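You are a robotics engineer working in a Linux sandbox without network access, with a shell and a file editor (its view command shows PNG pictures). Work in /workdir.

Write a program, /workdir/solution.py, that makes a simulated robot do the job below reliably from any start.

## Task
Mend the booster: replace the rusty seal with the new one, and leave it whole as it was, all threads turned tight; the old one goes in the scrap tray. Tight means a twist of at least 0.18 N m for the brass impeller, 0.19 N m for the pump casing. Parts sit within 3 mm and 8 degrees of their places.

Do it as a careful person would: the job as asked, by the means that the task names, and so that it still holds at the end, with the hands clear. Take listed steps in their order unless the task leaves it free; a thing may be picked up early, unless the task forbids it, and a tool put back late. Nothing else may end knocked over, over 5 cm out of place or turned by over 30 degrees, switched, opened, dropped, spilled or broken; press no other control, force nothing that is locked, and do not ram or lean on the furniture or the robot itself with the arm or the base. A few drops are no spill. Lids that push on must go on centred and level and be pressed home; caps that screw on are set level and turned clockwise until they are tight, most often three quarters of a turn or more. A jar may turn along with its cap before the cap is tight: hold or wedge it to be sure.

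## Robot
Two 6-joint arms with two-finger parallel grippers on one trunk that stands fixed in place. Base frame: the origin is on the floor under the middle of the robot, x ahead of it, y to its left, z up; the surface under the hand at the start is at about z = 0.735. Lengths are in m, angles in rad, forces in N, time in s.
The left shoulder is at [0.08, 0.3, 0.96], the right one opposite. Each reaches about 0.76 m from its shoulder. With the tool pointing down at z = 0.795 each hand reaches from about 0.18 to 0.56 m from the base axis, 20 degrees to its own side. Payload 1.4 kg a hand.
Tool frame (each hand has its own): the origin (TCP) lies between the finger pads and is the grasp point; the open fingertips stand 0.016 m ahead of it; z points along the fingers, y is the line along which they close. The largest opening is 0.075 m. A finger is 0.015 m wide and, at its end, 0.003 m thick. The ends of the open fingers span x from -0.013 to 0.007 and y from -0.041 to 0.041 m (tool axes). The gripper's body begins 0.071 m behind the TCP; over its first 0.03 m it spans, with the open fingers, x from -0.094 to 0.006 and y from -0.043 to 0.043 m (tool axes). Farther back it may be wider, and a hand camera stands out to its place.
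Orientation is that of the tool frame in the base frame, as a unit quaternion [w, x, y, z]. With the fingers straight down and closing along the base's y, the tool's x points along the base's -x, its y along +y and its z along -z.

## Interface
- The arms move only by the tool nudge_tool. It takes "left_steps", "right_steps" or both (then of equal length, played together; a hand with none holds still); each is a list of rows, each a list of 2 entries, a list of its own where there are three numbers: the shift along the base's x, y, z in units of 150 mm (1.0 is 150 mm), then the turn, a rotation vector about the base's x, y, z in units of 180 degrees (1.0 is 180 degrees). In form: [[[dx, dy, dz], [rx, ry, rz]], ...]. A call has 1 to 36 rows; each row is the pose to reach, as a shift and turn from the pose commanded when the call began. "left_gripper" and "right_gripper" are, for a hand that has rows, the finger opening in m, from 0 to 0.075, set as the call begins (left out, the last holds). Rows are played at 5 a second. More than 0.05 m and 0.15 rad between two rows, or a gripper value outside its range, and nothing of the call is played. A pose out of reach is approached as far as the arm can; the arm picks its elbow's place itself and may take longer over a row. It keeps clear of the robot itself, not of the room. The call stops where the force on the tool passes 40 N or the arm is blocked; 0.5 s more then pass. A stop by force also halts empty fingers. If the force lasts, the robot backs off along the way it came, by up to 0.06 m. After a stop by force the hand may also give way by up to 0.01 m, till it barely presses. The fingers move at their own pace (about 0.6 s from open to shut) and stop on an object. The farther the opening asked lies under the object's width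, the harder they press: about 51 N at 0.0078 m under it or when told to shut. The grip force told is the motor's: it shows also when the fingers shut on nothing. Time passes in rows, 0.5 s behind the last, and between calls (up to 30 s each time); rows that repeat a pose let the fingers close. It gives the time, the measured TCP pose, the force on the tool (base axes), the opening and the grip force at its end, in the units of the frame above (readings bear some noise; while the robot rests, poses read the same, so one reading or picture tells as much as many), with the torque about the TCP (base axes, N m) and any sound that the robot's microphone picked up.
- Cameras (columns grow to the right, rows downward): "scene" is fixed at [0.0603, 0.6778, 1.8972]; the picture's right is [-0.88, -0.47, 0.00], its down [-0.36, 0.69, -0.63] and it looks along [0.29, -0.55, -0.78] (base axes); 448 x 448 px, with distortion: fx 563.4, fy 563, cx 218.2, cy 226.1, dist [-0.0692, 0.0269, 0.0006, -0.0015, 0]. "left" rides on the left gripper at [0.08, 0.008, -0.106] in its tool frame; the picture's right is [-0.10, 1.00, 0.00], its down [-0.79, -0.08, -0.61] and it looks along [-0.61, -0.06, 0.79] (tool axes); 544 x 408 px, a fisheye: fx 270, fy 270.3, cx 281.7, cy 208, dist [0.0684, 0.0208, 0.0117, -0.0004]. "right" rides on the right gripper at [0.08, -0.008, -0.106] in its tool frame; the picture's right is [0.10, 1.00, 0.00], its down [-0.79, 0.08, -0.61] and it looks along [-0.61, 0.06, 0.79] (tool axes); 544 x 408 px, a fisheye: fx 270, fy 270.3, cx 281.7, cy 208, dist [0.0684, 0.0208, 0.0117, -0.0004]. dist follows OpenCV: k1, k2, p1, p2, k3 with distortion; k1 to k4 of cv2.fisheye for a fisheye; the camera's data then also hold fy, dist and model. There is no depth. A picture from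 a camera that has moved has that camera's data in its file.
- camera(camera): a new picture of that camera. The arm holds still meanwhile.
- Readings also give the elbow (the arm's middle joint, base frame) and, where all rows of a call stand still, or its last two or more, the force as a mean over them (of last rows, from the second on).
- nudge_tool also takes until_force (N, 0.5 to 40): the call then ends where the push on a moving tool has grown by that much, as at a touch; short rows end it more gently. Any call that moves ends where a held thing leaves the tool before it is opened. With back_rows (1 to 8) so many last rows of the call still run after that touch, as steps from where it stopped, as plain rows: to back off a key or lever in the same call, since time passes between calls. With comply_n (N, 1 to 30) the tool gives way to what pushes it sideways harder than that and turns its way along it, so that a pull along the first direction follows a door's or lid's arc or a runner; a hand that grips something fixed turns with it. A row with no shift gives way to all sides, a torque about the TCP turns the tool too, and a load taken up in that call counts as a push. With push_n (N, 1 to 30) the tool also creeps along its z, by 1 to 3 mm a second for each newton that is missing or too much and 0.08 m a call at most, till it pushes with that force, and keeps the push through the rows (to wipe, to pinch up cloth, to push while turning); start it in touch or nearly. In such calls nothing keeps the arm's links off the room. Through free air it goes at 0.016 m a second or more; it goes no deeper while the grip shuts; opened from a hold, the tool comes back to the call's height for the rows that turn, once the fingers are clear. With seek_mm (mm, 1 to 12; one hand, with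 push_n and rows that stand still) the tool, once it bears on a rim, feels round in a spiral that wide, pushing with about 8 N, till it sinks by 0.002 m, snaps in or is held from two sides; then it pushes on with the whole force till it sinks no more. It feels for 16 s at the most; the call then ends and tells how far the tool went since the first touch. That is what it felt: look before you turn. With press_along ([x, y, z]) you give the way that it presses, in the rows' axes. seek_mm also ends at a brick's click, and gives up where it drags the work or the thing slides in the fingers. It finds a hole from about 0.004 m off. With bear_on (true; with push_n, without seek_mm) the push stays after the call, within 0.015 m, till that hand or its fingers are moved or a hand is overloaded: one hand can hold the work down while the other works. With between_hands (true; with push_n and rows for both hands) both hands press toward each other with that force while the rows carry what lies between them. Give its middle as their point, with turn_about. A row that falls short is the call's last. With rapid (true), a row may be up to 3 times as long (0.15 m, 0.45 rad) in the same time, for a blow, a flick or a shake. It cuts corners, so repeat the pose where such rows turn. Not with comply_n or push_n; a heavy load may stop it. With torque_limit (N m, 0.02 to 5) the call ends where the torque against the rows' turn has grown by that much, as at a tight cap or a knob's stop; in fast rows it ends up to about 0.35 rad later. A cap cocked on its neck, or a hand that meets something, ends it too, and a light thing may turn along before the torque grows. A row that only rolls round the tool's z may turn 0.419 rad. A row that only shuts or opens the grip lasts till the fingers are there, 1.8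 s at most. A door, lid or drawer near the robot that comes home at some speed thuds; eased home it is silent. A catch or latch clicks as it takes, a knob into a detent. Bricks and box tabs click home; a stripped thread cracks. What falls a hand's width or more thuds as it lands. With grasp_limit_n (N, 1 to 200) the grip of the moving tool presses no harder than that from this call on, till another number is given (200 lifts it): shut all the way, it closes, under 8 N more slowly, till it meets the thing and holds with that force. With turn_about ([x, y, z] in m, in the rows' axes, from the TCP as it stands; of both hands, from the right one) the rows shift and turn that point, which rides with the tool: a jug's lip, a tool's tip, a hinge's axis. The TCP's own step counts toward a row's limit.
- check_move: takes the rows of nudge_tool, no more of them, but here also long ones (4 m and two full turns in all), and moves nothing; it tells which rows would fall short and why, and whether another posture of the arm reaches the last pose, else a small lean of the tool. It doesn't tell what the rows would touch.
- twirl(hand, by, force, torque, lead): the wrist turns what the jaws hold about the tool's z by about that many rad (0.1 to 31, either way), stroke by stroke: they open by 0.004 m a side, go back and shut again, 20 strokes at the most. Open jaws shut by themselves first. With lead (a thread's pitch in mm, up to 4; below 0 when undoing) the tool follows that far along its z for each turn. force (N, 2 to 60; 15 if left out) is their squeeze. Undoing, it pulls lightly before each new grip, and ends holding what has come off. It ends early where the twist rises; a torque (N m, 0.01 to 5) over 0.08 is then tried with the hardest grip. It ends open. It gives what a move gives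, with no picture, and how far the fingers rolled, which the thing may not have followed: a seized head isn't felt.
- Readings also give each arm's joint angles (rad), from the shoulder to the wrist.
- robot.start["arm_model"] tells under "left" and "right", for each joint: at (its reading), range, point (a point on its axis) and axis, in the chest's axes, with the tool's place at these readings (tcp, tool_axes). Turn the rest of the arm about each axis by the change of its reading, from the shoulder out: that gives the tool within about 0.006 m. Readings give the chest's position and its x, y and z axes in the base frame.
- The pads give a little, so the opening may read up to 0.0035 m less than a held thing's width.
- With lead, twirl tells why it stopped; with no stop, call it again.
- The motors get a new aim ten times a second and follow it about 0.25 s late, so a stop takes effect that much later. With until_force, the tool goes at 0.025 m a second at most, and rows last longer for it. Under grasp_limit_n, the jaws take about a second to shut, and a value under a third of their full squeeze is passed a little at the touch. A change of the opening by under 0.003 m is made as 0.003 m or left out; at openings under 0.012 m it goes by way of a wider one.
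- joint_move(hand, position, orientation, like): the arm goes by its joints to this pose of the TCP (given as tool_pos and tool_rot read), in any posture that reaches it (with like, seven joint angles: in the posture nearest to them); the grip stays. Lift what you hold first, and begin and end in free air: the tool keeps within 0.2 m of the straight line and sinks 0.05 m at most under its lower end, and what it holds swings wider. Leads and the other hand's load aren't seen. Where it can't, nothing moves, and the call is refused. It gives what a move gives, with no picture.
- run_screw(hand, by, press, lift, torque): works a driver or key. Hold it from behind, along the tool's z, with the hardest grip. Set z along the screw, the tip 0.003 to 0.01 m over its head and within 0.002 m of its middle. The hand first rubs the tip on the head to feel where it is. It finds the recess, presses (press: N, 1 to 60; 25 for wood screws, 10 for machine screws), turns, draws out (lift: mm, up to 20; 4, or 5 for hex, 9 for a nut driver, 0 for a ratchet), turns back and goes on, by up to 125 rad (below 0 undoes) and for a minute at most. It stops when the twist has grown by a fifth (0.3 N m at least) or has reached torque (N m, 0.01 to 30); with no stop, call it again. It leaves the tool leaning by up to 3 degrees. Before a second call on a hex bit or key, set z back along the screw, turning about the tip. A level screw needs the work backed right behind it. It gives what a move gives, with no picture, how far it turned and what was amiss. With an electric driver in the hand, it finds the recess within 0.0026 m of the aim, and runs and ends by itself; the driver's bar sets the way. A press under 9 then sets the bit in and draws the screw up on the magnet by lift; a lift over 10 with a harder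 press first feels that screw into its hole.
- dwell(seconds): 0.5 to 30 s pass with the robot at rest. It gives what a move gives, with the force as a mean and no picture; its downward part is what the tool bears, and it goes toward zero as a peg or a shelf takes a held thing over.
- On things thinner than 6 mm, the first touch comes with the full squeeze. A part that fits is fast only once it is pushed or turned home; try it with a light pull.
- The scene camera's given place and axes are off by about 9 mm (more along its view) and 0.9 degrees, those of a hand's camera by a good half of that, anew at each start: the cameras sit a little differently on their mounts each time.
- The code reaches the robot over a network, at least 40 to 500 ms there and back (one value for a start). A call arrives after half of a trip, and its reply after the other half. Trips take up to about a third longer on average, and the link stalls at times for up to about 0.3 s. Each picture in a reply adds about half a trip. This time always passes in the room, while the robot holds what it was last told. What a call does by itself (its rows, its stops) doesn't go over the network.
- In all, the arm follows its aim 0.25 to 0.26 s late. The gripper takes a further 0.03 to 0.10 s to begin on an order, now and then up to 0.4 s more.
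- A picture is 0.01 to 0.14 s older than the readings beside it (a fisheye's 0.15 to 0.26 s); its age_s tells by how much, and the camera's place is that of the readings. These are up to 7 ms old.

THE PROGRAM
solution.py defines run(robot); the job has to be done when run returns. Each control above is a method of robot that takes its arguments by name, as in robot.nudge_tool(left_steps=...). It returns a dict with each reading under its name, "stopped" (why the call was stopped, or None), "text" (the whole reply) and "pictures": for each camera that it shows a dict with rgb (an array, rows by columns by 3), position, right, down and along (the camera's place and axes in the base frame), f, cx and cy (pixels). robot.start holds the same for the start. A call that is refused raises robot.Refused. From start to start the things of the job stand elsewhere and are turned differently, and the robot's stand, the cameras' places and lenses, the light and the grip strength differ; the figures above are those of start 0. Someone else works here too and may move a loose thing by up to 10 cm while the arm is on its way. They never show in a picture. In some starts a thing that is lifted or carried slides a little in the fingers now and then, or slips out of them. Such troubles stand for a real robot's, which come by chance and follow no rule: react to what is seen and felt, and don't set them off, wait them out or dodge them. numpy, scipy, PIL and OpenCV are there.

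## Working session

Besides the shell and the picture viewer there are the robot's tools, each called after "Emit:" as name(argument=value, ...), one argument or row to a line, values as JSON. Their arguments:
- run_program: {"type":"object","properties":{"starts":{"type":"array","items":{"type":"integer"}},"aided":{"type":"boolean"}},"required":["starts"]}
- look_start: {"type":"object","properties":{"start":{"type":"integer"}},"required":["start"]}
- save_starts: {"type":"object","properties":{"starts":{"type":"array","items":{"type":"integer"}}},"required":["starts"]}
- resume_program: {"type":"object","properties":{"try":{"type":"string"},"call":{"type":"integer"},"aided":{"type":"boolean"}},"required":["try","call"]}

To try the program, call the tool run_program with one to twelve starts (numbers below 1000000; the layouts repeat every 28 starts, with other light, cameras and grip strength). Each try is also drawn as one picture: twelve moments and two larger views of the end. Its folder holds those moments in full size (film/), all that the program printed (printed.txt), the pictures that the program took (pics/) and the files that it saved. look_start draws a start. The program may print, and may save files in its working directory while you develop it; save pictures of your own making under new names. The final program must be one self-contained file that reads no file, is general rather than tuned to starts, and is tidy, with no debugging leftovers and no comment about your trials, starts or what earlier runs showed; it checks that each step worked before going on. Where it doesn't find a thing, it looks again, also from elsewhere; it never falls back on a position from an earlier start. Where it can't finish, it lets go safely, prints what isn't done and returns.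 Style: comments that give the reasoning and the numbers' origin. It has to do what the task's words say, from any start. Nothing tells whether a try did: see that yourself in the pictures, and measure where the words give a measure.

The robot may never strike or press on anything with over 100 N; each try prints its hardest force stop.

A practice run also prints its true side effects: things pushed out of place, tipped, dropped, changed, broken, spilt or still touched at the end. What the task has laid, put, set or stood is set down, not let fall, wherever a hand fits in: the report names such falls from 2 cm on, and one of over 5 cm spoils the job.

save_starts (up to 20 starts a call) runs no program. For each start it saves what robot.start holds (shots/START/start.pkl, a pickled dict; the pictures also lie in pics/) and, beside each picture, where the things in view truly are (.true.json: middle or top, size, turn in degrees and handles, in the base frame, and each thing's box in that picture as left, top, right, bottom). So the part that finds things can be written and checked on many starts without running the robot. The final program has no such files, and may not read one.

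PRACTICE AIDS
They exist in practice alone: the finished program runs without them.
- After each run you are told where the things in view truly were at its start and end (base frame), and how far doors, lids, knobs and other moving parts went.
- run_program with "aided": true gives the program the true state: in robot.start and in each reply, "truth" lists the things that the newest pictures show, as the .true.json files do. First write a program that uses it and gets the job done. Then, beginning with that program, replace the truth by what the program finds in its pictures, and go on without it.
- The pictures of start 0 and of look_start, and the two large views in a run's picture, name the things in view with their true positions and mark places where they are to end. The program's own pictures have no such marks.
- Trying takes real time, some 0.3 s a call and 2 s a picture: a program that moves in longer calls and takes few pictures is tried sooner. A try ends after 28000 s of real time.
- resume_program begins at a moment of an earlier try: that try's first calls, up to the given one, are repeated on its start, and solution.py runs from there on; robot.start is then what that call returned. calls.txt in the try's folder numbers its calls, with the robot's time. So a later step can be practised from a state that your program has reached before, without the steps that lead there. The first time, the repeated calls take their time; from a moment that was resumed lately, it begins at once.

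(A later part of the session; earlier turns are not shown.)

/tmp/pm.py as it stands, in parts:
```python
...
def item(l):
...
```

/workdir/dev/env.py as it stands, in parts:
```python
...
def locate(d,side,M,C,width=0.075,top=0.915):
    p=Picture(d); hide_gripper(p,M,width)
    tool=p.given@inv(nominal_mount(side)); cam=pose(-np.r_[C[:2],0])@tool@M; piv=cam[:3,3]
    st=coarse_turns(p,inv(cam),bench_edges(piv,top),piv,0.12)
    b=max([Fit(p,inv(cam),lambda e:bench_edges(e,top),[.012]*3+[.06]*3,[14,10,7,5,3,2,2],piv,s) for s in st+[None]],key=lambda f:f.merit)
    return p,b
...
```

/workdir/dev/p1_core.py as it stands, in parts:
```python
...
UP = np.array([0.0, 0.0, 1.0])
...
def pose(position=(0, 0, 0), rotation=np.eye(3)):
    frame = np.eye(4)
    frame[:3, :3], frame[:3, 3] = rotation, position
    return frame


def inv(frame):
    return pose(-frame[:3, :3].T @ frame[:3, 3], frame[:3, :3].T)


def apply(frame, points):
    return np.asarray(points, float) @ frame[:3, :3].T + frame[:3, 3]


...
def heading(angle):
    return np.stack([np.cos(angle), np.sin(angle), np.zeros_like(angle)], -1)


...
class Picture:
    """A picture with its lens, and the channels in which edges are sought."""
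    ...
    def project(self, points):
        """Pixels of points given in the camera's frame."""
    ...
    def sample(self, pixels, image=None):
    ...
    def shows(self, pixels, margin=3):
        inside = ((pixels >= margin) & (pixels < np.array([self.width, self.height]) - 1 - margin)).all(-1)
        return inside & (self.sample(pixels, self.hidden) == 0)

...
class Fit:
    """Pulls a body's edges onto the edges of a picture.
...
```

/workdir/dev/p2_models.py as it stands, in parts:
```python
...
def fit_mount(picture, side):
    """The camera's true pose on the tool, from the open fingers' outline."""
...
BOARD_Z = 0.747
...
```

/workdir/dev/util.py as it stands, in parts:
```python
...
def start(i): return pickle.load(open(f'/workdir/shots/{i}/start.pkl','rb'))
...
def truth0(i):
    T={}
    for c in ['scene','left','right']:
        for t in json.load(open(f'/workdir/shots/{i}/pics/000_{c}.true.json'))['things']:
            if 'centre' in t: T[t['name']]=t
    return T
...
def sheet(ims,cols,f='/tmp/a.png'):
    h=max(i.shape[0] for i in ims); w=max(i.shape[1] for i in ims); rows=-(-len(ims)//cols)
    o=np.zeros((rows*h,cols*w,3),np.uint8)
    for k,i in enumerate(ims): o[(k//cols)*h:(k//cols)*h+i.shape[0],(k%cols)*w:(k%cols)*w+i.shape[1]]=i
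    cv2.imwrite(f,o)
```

View /tmp/a.png

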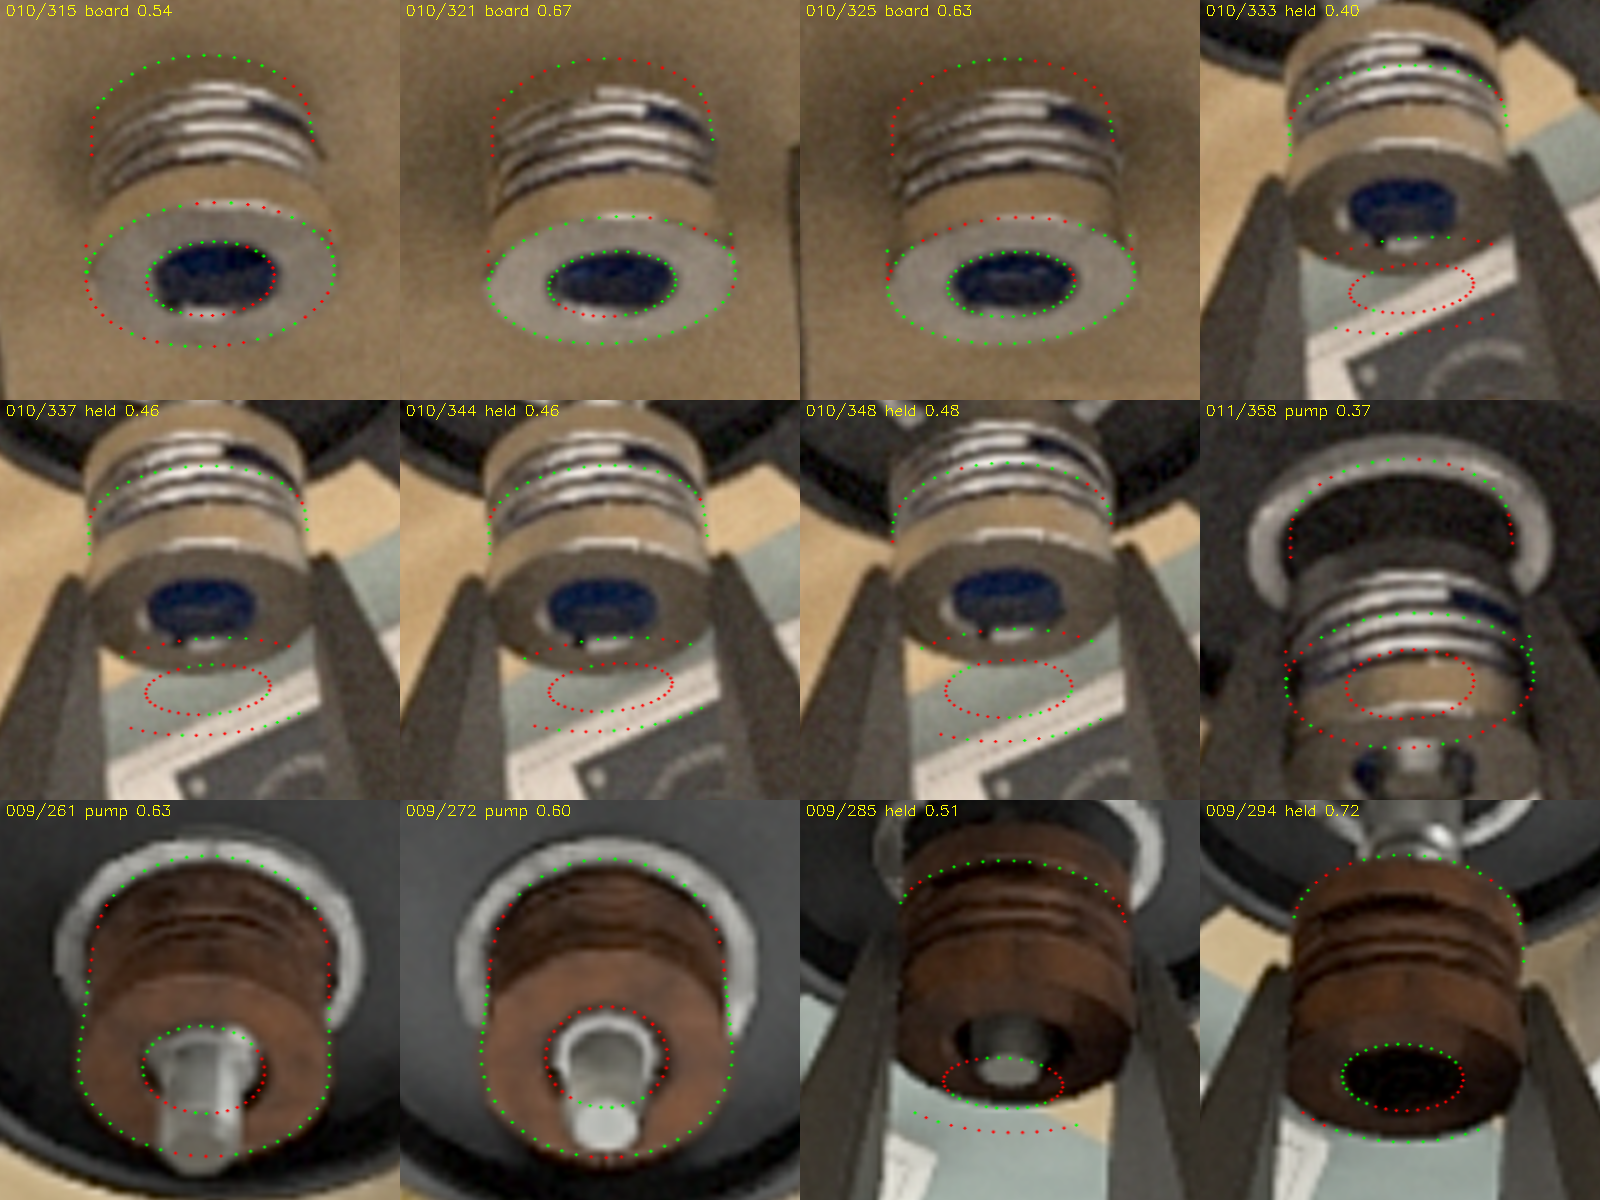

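```bash
cd /workdir; cat > /tmp/s.py <<'E'
exec(open('/workdir/dev/env.py').read())
ims=[]
for i in range(0,28,2):
    s=start(i); im=s['pictures']['left' if i%4 else 'right']['rgb'][...,::-1]; ims.append(cv2.resize(im,None,fx=.7,fy=.7,interpolation=cv2.INTER_AREA))
for r in ('13','22'):
    fs=sorted(glob.glob(f'runs/018_start{r}/pics/*.png')); ims.append(cv2.resize(cv2.imread(fs[min(4,len(fs)-1)]),None,fx=.7,fy=.7))
sheet(ims,4)
for i in range(28):
    T=truth0(i); c=np.array(T['pump casing']['centre']); print(i,c[:2],T['pump casing']['yaw'],'seal',(np.array(T['new seal']['centre'])-c)[:2] if 'new seal' in T else None,T.get('new seal',{}).get('tilt'),'tray',(np.array(T['scrap tray']['centre'])-c)[:2],T['scrap tray']['yaw'])
E
python3 /tmp/s.py
```

```text
0 [0.432 0.   ] -90.0 seal [-0.034  0.193] 0 tray [ 0.07  -0.255] -90.0
1 [ 0.432 -0.05 ] -90.0 seal [-0.052  0.12 ] 0 tray [ 0.07  -0.255] -90.0
2 [0.382 0.05 ] -90.0 seal [-0.101  0.164] 0 tray [ 0.07  -0.255] -90.0
3 [0.432 0.05 ] -90.0 seal [-0.016  0.234] 0 tray [ 0.07  -0.255] -90.0
4 [0.432 0.   ] -90.0 seal [-0.129  0.211] 0 tray [ 0.07  -0.255] -90.0
5 [ 0.432 -0.1  ] -90.0 seal [-0.098  0.197] 0 tray [ 0.07  -0.255] -90.0
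6 [ 0.382 -0.05 ] -90.0 seal [-0.106  0.163] 0 tray [ 0.07  -0.255] -90.0
7 [0.432 0.   ] -90.0 seal [0.031 0.154] 0 tray [ 0.07  -0.255] -90.0
8 [ 0.332 -0.1  ] -90.0 seal [-0.062  0.133] 0 tray [ 0.07  -0.255] -90.0
9 [0.482 0.05 ] -90.0 seal [-0.143  0.191] 0 tray [ 0.07  -0.255] -90.0
10 [ 0.432 -0.1  ] -90.0 seal [-0.133  0.225] 0 tray [ 0.07  -0.255] -90.0
11 [ 0.432 -0.05 ] -90.0 seal [-0.139  0.097] 0 tray [ 0.07  -0.255] -90.0
12 [0.482 0.1  ] -90.0 seal [-0.13  0.16] 0 tray [ 0.07  -0.255] -90.0
13 [0.432 0.   ] -90.0 seal [-0.147  0.133] 0 tray [ 0.07  -0.255] -90.0
14 [ 0.382 -0.05 ] -90.0 seal [-0.035  0.214] 0 tray [ 0.07  -0.255] -90.0
15 [0.482 0.05 ] -90.0 seal [0.002 0.212] 0 tray [ 0.07  -0.255] -90.0
16 [0.382 0.05 ] -90.0 seal [-0.02   0.163] 0 tray [ 0.07  -0.255] -90.0
17 [0.382 0.05 ] -90.0 seal [-0.008  0.125] 0 tray [ 0.07  -0.255] -90.0
18 [0.382 0.05 ] -90.0 seal [-0.113  0.026] 0 tray [ 0.07  -0.255] -90.0
19 [ 0.432 -0.05 ] -90.0 seal [0.008 0.2  ] 0 tray [ 0.07  -0.255] -90.0
20 [0.382 0.05 ] -90.0 seal [-0.091  0.246] 0 tray [ 0.07  -0.255] -90.0
21 [ 0.382 -0.05 ] -90.0 seal [-0.15   0.183] 0 tray [ 0.07  -0.255] -90.0
22 [0.432 0.   ] -90.0 seal [-0.046  0.194] 0 tray [ 0.07  -0.255] -90.0
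23 [0.382 0.1  ] -90.0 seal [-0.001  0.181] 0 tray [ 0.07  -0.255] -90.0
24 [ 0.482 -0.1  ] -90.0 seal [-0.079  0.23 ] 0 tray [ 0.07  -0.255] -90.0
25 [ 0.432 -0.1  ] -90.0 seal [-0.015  0.162] 0 tray [ 0.07  -0.255] -90.0
26 [0.382 0.05 ] -90.0 seal [-0.022  0.124] 0 tray [ 0.07  -0.255] -90.0
27 [ 0.432 -0.05 ] -90.0 seal [0.031 0.094] 0 tray [ 0.07  -0.255] -90.0
```

View /tmp/a.png

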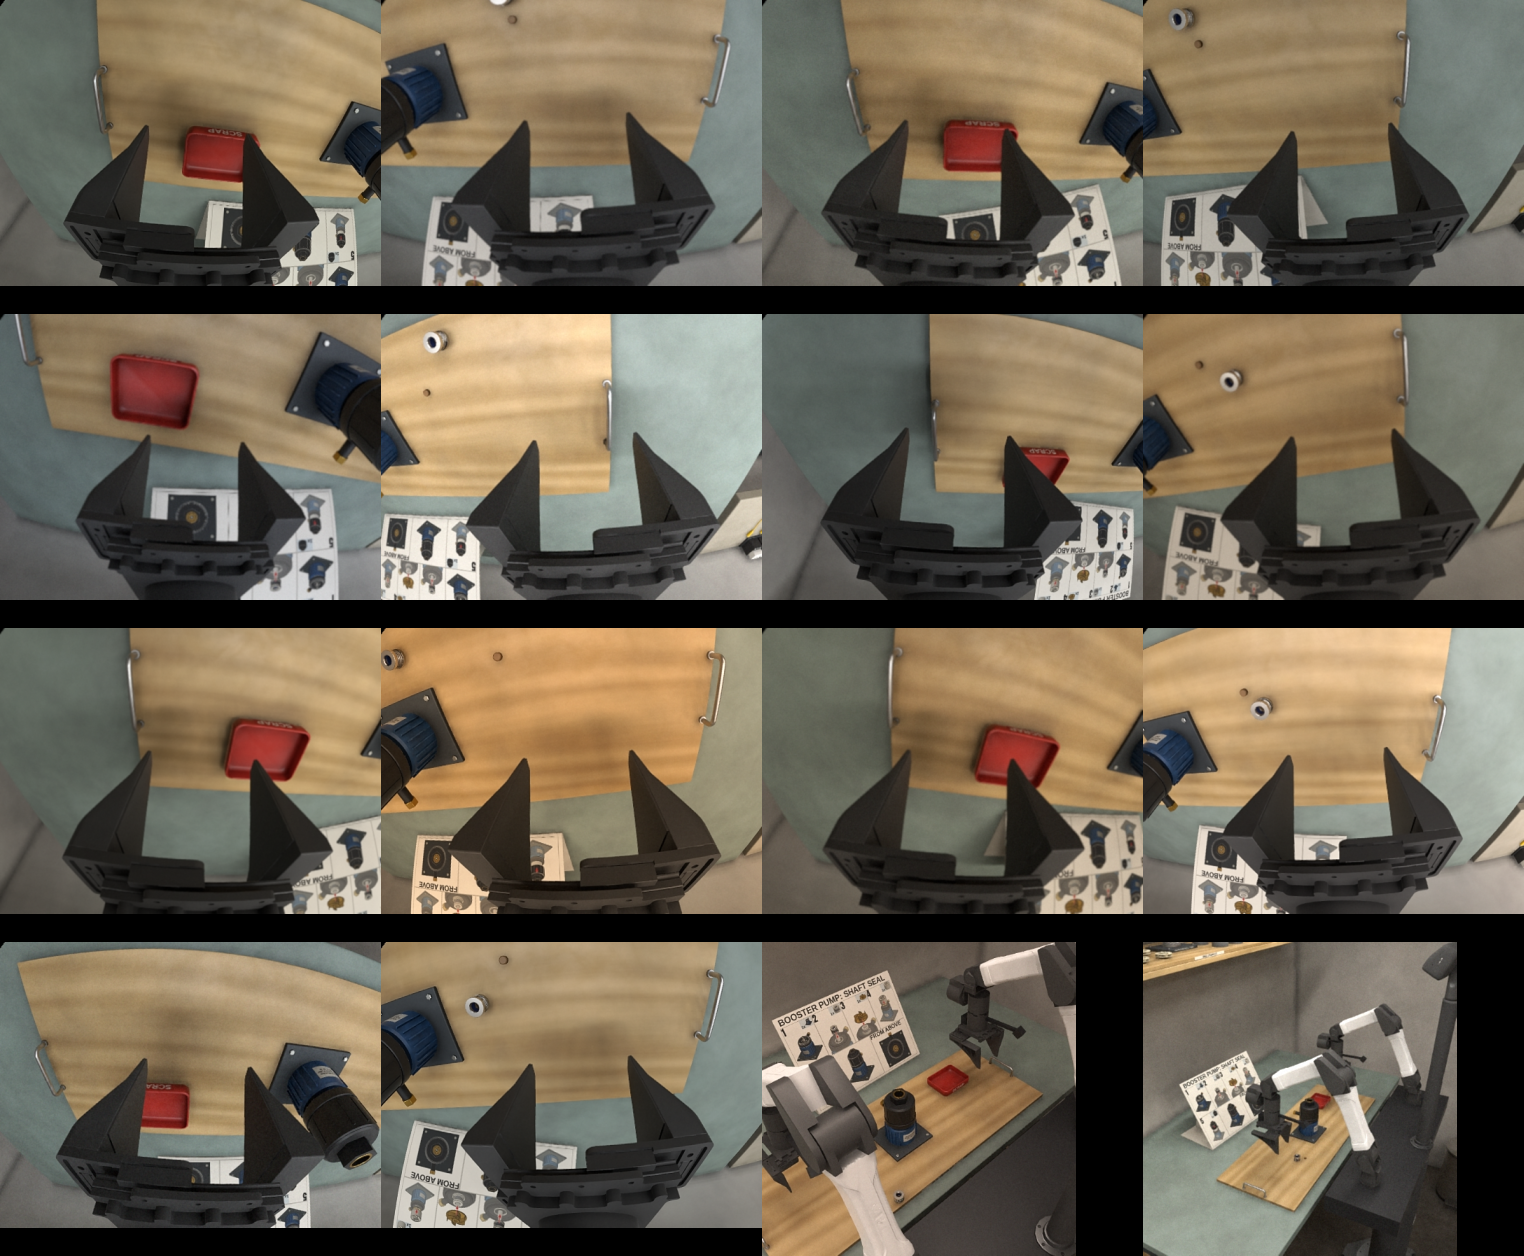

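```bash
cd /workdir; cat > /tmp/s.py <<'E'
exec(open('/tmp/pm.py').read())
def tones(p,frame):
    log=np.log(p.rgb+10); T=np.stack([log.mean(-1),log[...,0]-log[...,2],log[...,0]-log[...,1]],-1)
    g=np.array([[x,y,BOARD_Z] for x in np.linspace(-.15,.15,16) for y in np.linspace(-.42,.42,40)])
    px=p.project(apply(frame,g)); return T-np.median(p.sample(px[p.shows(px)],T),0),np.median(p.sample(px[p.shows(px)],T),0)
PR=dict(casing=dict(wall=(.04,.025,1),shoulder=(.03,.055,1),ring=(.0135,.0716,0),hole=(.005,.0716,0)),
 diffuser=dict(wall=(.03,.02,1),top=(.023,.04,1),hole=(.004,.048,0)),
 impeller=dict(disc=(.02,.004,1),hub=(.0065,.014,0),hole=(.001,.014,0)),
 new=dict(spring=(.012,.009,1),collar=(.013,.017,1),top=(.01,.02,0),hole=(.002,.02,0)),
 old=dict(wall=(.013,.01,1),top=(.01,.02,0)))
acc={}
def probe(part,mode,p,T,F):
    eye=inv(F)[:3,3]; a0=np.arctan2(eye[1],eye[0])
    for n,(r,z,near) in PR[part].items():
        an=a0+(np.linspace(-.9,.9,7) if near else np.arange(8)*np.pi/4)
        px=p.project(apply(F,r*heading(an)+z*UP)); px=px[p.shows(px)]
        if len(px): acc.setdefault((part,n,mode),[]).append(p.sample(px,T))
for l in L:
    if l['part']=='new' and l['mode']!='board': continue
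    p,F,m,sp,piv,W=item(l); f=Fit(p,F,m,sp,(10,7,5,3,2,2),piv); T,w=tones(p,l['frame']); probe(l['part'],l['mode'],p,T,f.frame)
W=[]
for i in range(28):
    s=start(i); Tr=truth0(i); C=Tr['pump casing']['centre']
    for h,side in(('left',1),('right',-1)):
        M=inv(fit_mount(Picture(s['pictures'][h]),side).frame); p,b=locate(s['pictures'][h],side,M,C); T,w=tones(p,b.frame); W.append(w)
        if h=='left':
            F=b.frame@pose(np.r_[np.array(Tr['new seal']['centre'][:2])-C[:2],.747]); f=Fit(p,F,new_seal_edges,[.003,.003,.001,.001,.001,.001],(4,3,2,2))
            if f.support>30: probe('new','starts',p,T,f.frame)
        else:
            px=p.project(apply(b.frame,np.array([[.07+x,-.255+y,.751] for x in(-.03,0,.03) for y in(-.04,0,.04)]))); acc.setdefault(('tray','',''),[]).append(p.sample(px[p.shows(px)],T))
        probe('casing','starts',p,T,b.frame@pose([0,0,.84]))
        px=p.project(apply(b.frame,np.array([[x,y,.735] for x in(.175,) for y in np.linspace(-.4,.4,20)]))); acc.setdefault(('table','',''),[]).append(p.sample(px[p.shows(px)],T))
        px=p.project(apply(b.frame,np.array([[x,y,.747] for x in(-.1,.1) for y in np.linspace(.12,.4,10)]))); acc.setdefault(('wood','',''),[]).append(p.sample(px[p.shows(px)],T))
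print('wood',np.mean(W,0),np.std(W,0),np.min(W,0),np.max(W,0))
for k in sorted(acc):
    v=np.vstack(acc[k]); print(k,len(v),np.percentile(v,[10,50,90],axis=0).T.round(2).tolist())
E
python3 /tmp/s.py
```

```text
wood [4.9516 0.4948 0.1752] [0.0918 0.0693 0.0319] [4.7716 0.3721 0.1182] [5.1769 0.7344 0.2809]
('casing', 'hole', 'board') 40 [[-2.33, -2.17, -2.05], [-0.61, -0.49, -0.41], [-0.25, -0.16, -0.07]]
('casing', 'hole', 'held') 96 [[-2.28, -2.13, -1.9], [-0.58, -0.46, -0.24], [-0.24, -0.14, -0.02]]
('casing', 'hole', 'pump') 40 [[-2.15, -1.98, -1.79], [-0.53, -0.44, -0.37], [-0.19, -0.14, -0.09]]
('casing', 'hole', 'starts') 35 [[-1.96, -1.78, -1.55], [-0.39, -0.19, 0.01], [-0.13, -0.06, 0.01]]
('casing', 'ring', 'board') 40 [[-1.12, -1.01, -0.85], [0.24, 0.4, 0.52], [0.04, 0.07, 0.09]]
('casing', 'ring', 'held') 96 [[-1.2, -1.03, -0.79], [0.21, 0.33, 0.48], [0.03, 0.06, 0.1]]
('casing', 'ring', 'pump') 40 [[-1.07, -0.82, -0.44], [0.13, 0.36, 0.52], [0.01, 0.05, 0.09]]
('casing', 'ring', 'starts') 35 [[-0.93, -0.44, -0.07], [-0.14, -0.03, 0.06], [-0.09, -0.02, 0.01]]
('casing', 'shoulder', 'board') 35 [[-1.52, -1.29, -1.19], [-0.53, -0.5, -0.45], [-0.21, -0.18, -0.13]]
('casing', 'shoulder', 'held') 84 [[-1.55, -1.41, -1.28], [-0.54, -0.49, -0.44], [-0.2, -0.16, -0.12]]
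('casing', 'shoulder', 'pump') 35 [[-1.39, -1.24, -1.14], [-0.53, -0.49, -0.46], [-0.2, -0.16, -0.13]]
('casing', 'shoulder', 'starts') 51 [[-1.22, -1.0, -0.7], [-0.48, -0.45, -0.42], [-0.17, -0.15, -0.14]]
('casing', 'wall', 'board') 35 [[-1.2, -1.09, -0.84], [-0.15, -0.09, -0.05], [-0.04, -0.02, 0.03]]
('casing', 'wall', 'held') 84 [[-1.25, -1.1, -0.8], [-0.28, -0.2, -0.09], [-0.09, -0.04, -0.0]]
('casing', 'wall', 'pump') 35 [[-1.22, -1.01, -0.63], [-0.24, -0.16, -0.1], [-0.08, -0.04, -0.0]]
('casing', 'wall', 'starts') 116 [[-1.4, -1.31, -1.15], [-0.34, -0.27, -0.18], [-0.12, -0.08, -0.04]]
('diffuser', 'hole', 'board') 64 [[-1.3, -0.29, -0.09], [-0.39, -0.16, -0.11], [-0.12, -0.08, -0.05]]
('diffuser', 'hole', 'held') 120 [[-0.68, -0.58, -0.26], [-0.45, -0.42, -0.13], [-0.16, -0.14, -0.07]]
('diffuser', 'hole', 'pump') 64 [[-1.86, -0.59, -0.27], [-0.46, -0.43, 0.16], [-0.17, -0.15, 0.07]]
('diffuser', 'top', 'board') 56 [[0.28, 0.48, 0.66], [-0.45, -0.17, -0.13], [-0.16, -0.09, -0.06]]
('diffuser', 'top', 'held') 105 [[-0.14, 0.01, 0.38], [-0.46, -0.44, -0.14], [-0.17, -0.15, -0.08]]
('diffuser', 'top', 'pump') 56 [[-0.04, 0.16, 0.36], [-0.46, -0.45, -0.4], [-0.17, -0.15, -0.14]]
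('diffuser', 'wall', 'board') 56 [[0.07, 0.41, 0.55], [-0.27, -0.03, 0.09], [-0.08, -0.02, 0.02]]
('diffuser', 'wall', 'held') 105 [[-0.01, 0.22, 0.51], [-0.4, -0.37, -0.04], [-0.14, -0.12, -0.02]]
('diffuser', 'wall', 'pump') 56 [[-0.2, 0.11, 0.23], [-0.4, -0.37, -0.25], [-0.14, -0.12, -0.08]]
('impeller', 'disc', 'board') 56 [[-1.17, -0.8, -0.46], [0.73, 0.94, 1.35], [0.17, 0.23, 0.27]]
('impeller', 'disc', 'held') 49 [[-1.6, -1.15, -0.7], [0.69, 0.86, 1.27], [0.2, 0.25, 0.34]]
('impeller', 'disc', 'pump') 42 [[-1.25, -0.97, -0.7], [0.62, 0.82, 1.32], [0.09, 0.18, 0.25]]
('impeller', 'hole', 'board') 64 [[-1.85, -1.68, -1.59], [0.04, 0.2, 0.44], [0.14, 0.21, 0.32]]
('impeller', 'hole', 'held') 56 [[-2.06, -1.84, -1.7], [0.13, 0.4, 0.57], [0.12, 0.31, 0.44]]
('impeller', 'hole', 'pump') 48 [[-1.35, -1.09, 0.07], [-0.33, 0.2, 0.46], [-0.09, 0.02, 0.09]]
('impeller', 'hub', 'board') 64 [[-0.76, -0.2, -0.11], [0.42, 0.48, 0.57], [0.06, 0.08, 0.11]]
('impeller', 'hub', 'held') 56 [[-1.08, -0.9, -0.82], [0.44, 0.51, 0.6], [0.07, 0.09, 0.11]]
('impeller', 'hub', 'pump') 48 [[-1.24, -0.91, -0.22], [-0.12, 0.57, 0.76], [-0.04, 0.1, 0.14]]
('new', 'collar', 'board') 42 [[-0.13, 0.03, 0.11], [0.11, 0.18, 0.27], [0.04, 0.06, 0.08]]
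('new', 'collar', 'starts') 181 [[-0.34, -0.2, 0.17], [-0.32, -0.12, -0.02], [-0.1, -0.02, 0.01]]
('new', 'hole', 'board') 48 [[-1.32, -1.17, -0.97], [-1.2, -0.77, -0.61], [-0.35, -0.22, -0.17]]
('new', 'hole', 'starts') 191 [[-1.54, -1.28, -0.59], [-1.24, -0.86, -0.27], [-0.37, -0.2, -0.06]]
('new', 'spring', 'board') 42 [[-0.41, 0.03, 0.45], [-0.33, -0.22, -0.08], [-0.12, -0.07, -0.01]]
('new', 'spring', 'starts') 181 [[-0.58, -0.21, 0.11], [-0.39, -0.29, -0.14], [-0.12, -0.08, -0.02]]
('new', 'top', 'board') 48 [[0.1, 0.22, 0.3], [-0.25, -0.23, -0.17], [-0.1, -0.09, -0.08]]
('new', 'top', 'starts') 193 [[-0.4, 0.1, 0.59], [-0.46, -0.39, -0.29], [-0.16, -0.13, -0.08]]
('old', 'top', 'held') 34 [[-2.09, -1.79, -1.28], [-0.07, 0.14, 0.25], [0.02, 0.2, 0.26]]
('old', 'top', 'pump') 56 [[-1.18, -0.85, -0.3], [-0.3, 0.22, 0.34], [-0.11, 0.24, 0.28]]
('old', 'wall', 'held') 33 [[-1.7, -1.33, -1.15], [0.14, 0.22, 0.28], [0.21, 0.24, 0.28]]
('old', 'wall', 'pump') 49 [[-1.98, -1.4, -1.12], [0.06, 0.15, 0.2], [0.16, 0.22, 0.25]]
('table', '', '') 657 [[-0.83, 0.04, 0.15], [-0.29, -0.08, 0.01], [-0.11, -0.04, -0.0]]
('tray', '', '') 203 [[-0.91, -0.66, -0.5], [0.37, 0.54, 0.74], [0.63, 0.76, 0.9]]
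('wood', '', '') 464 [[-0.99, 0.03, 0.14], [-0.15, -0.01, 0.07], [-0.03, -0.0, 0.03]]
```

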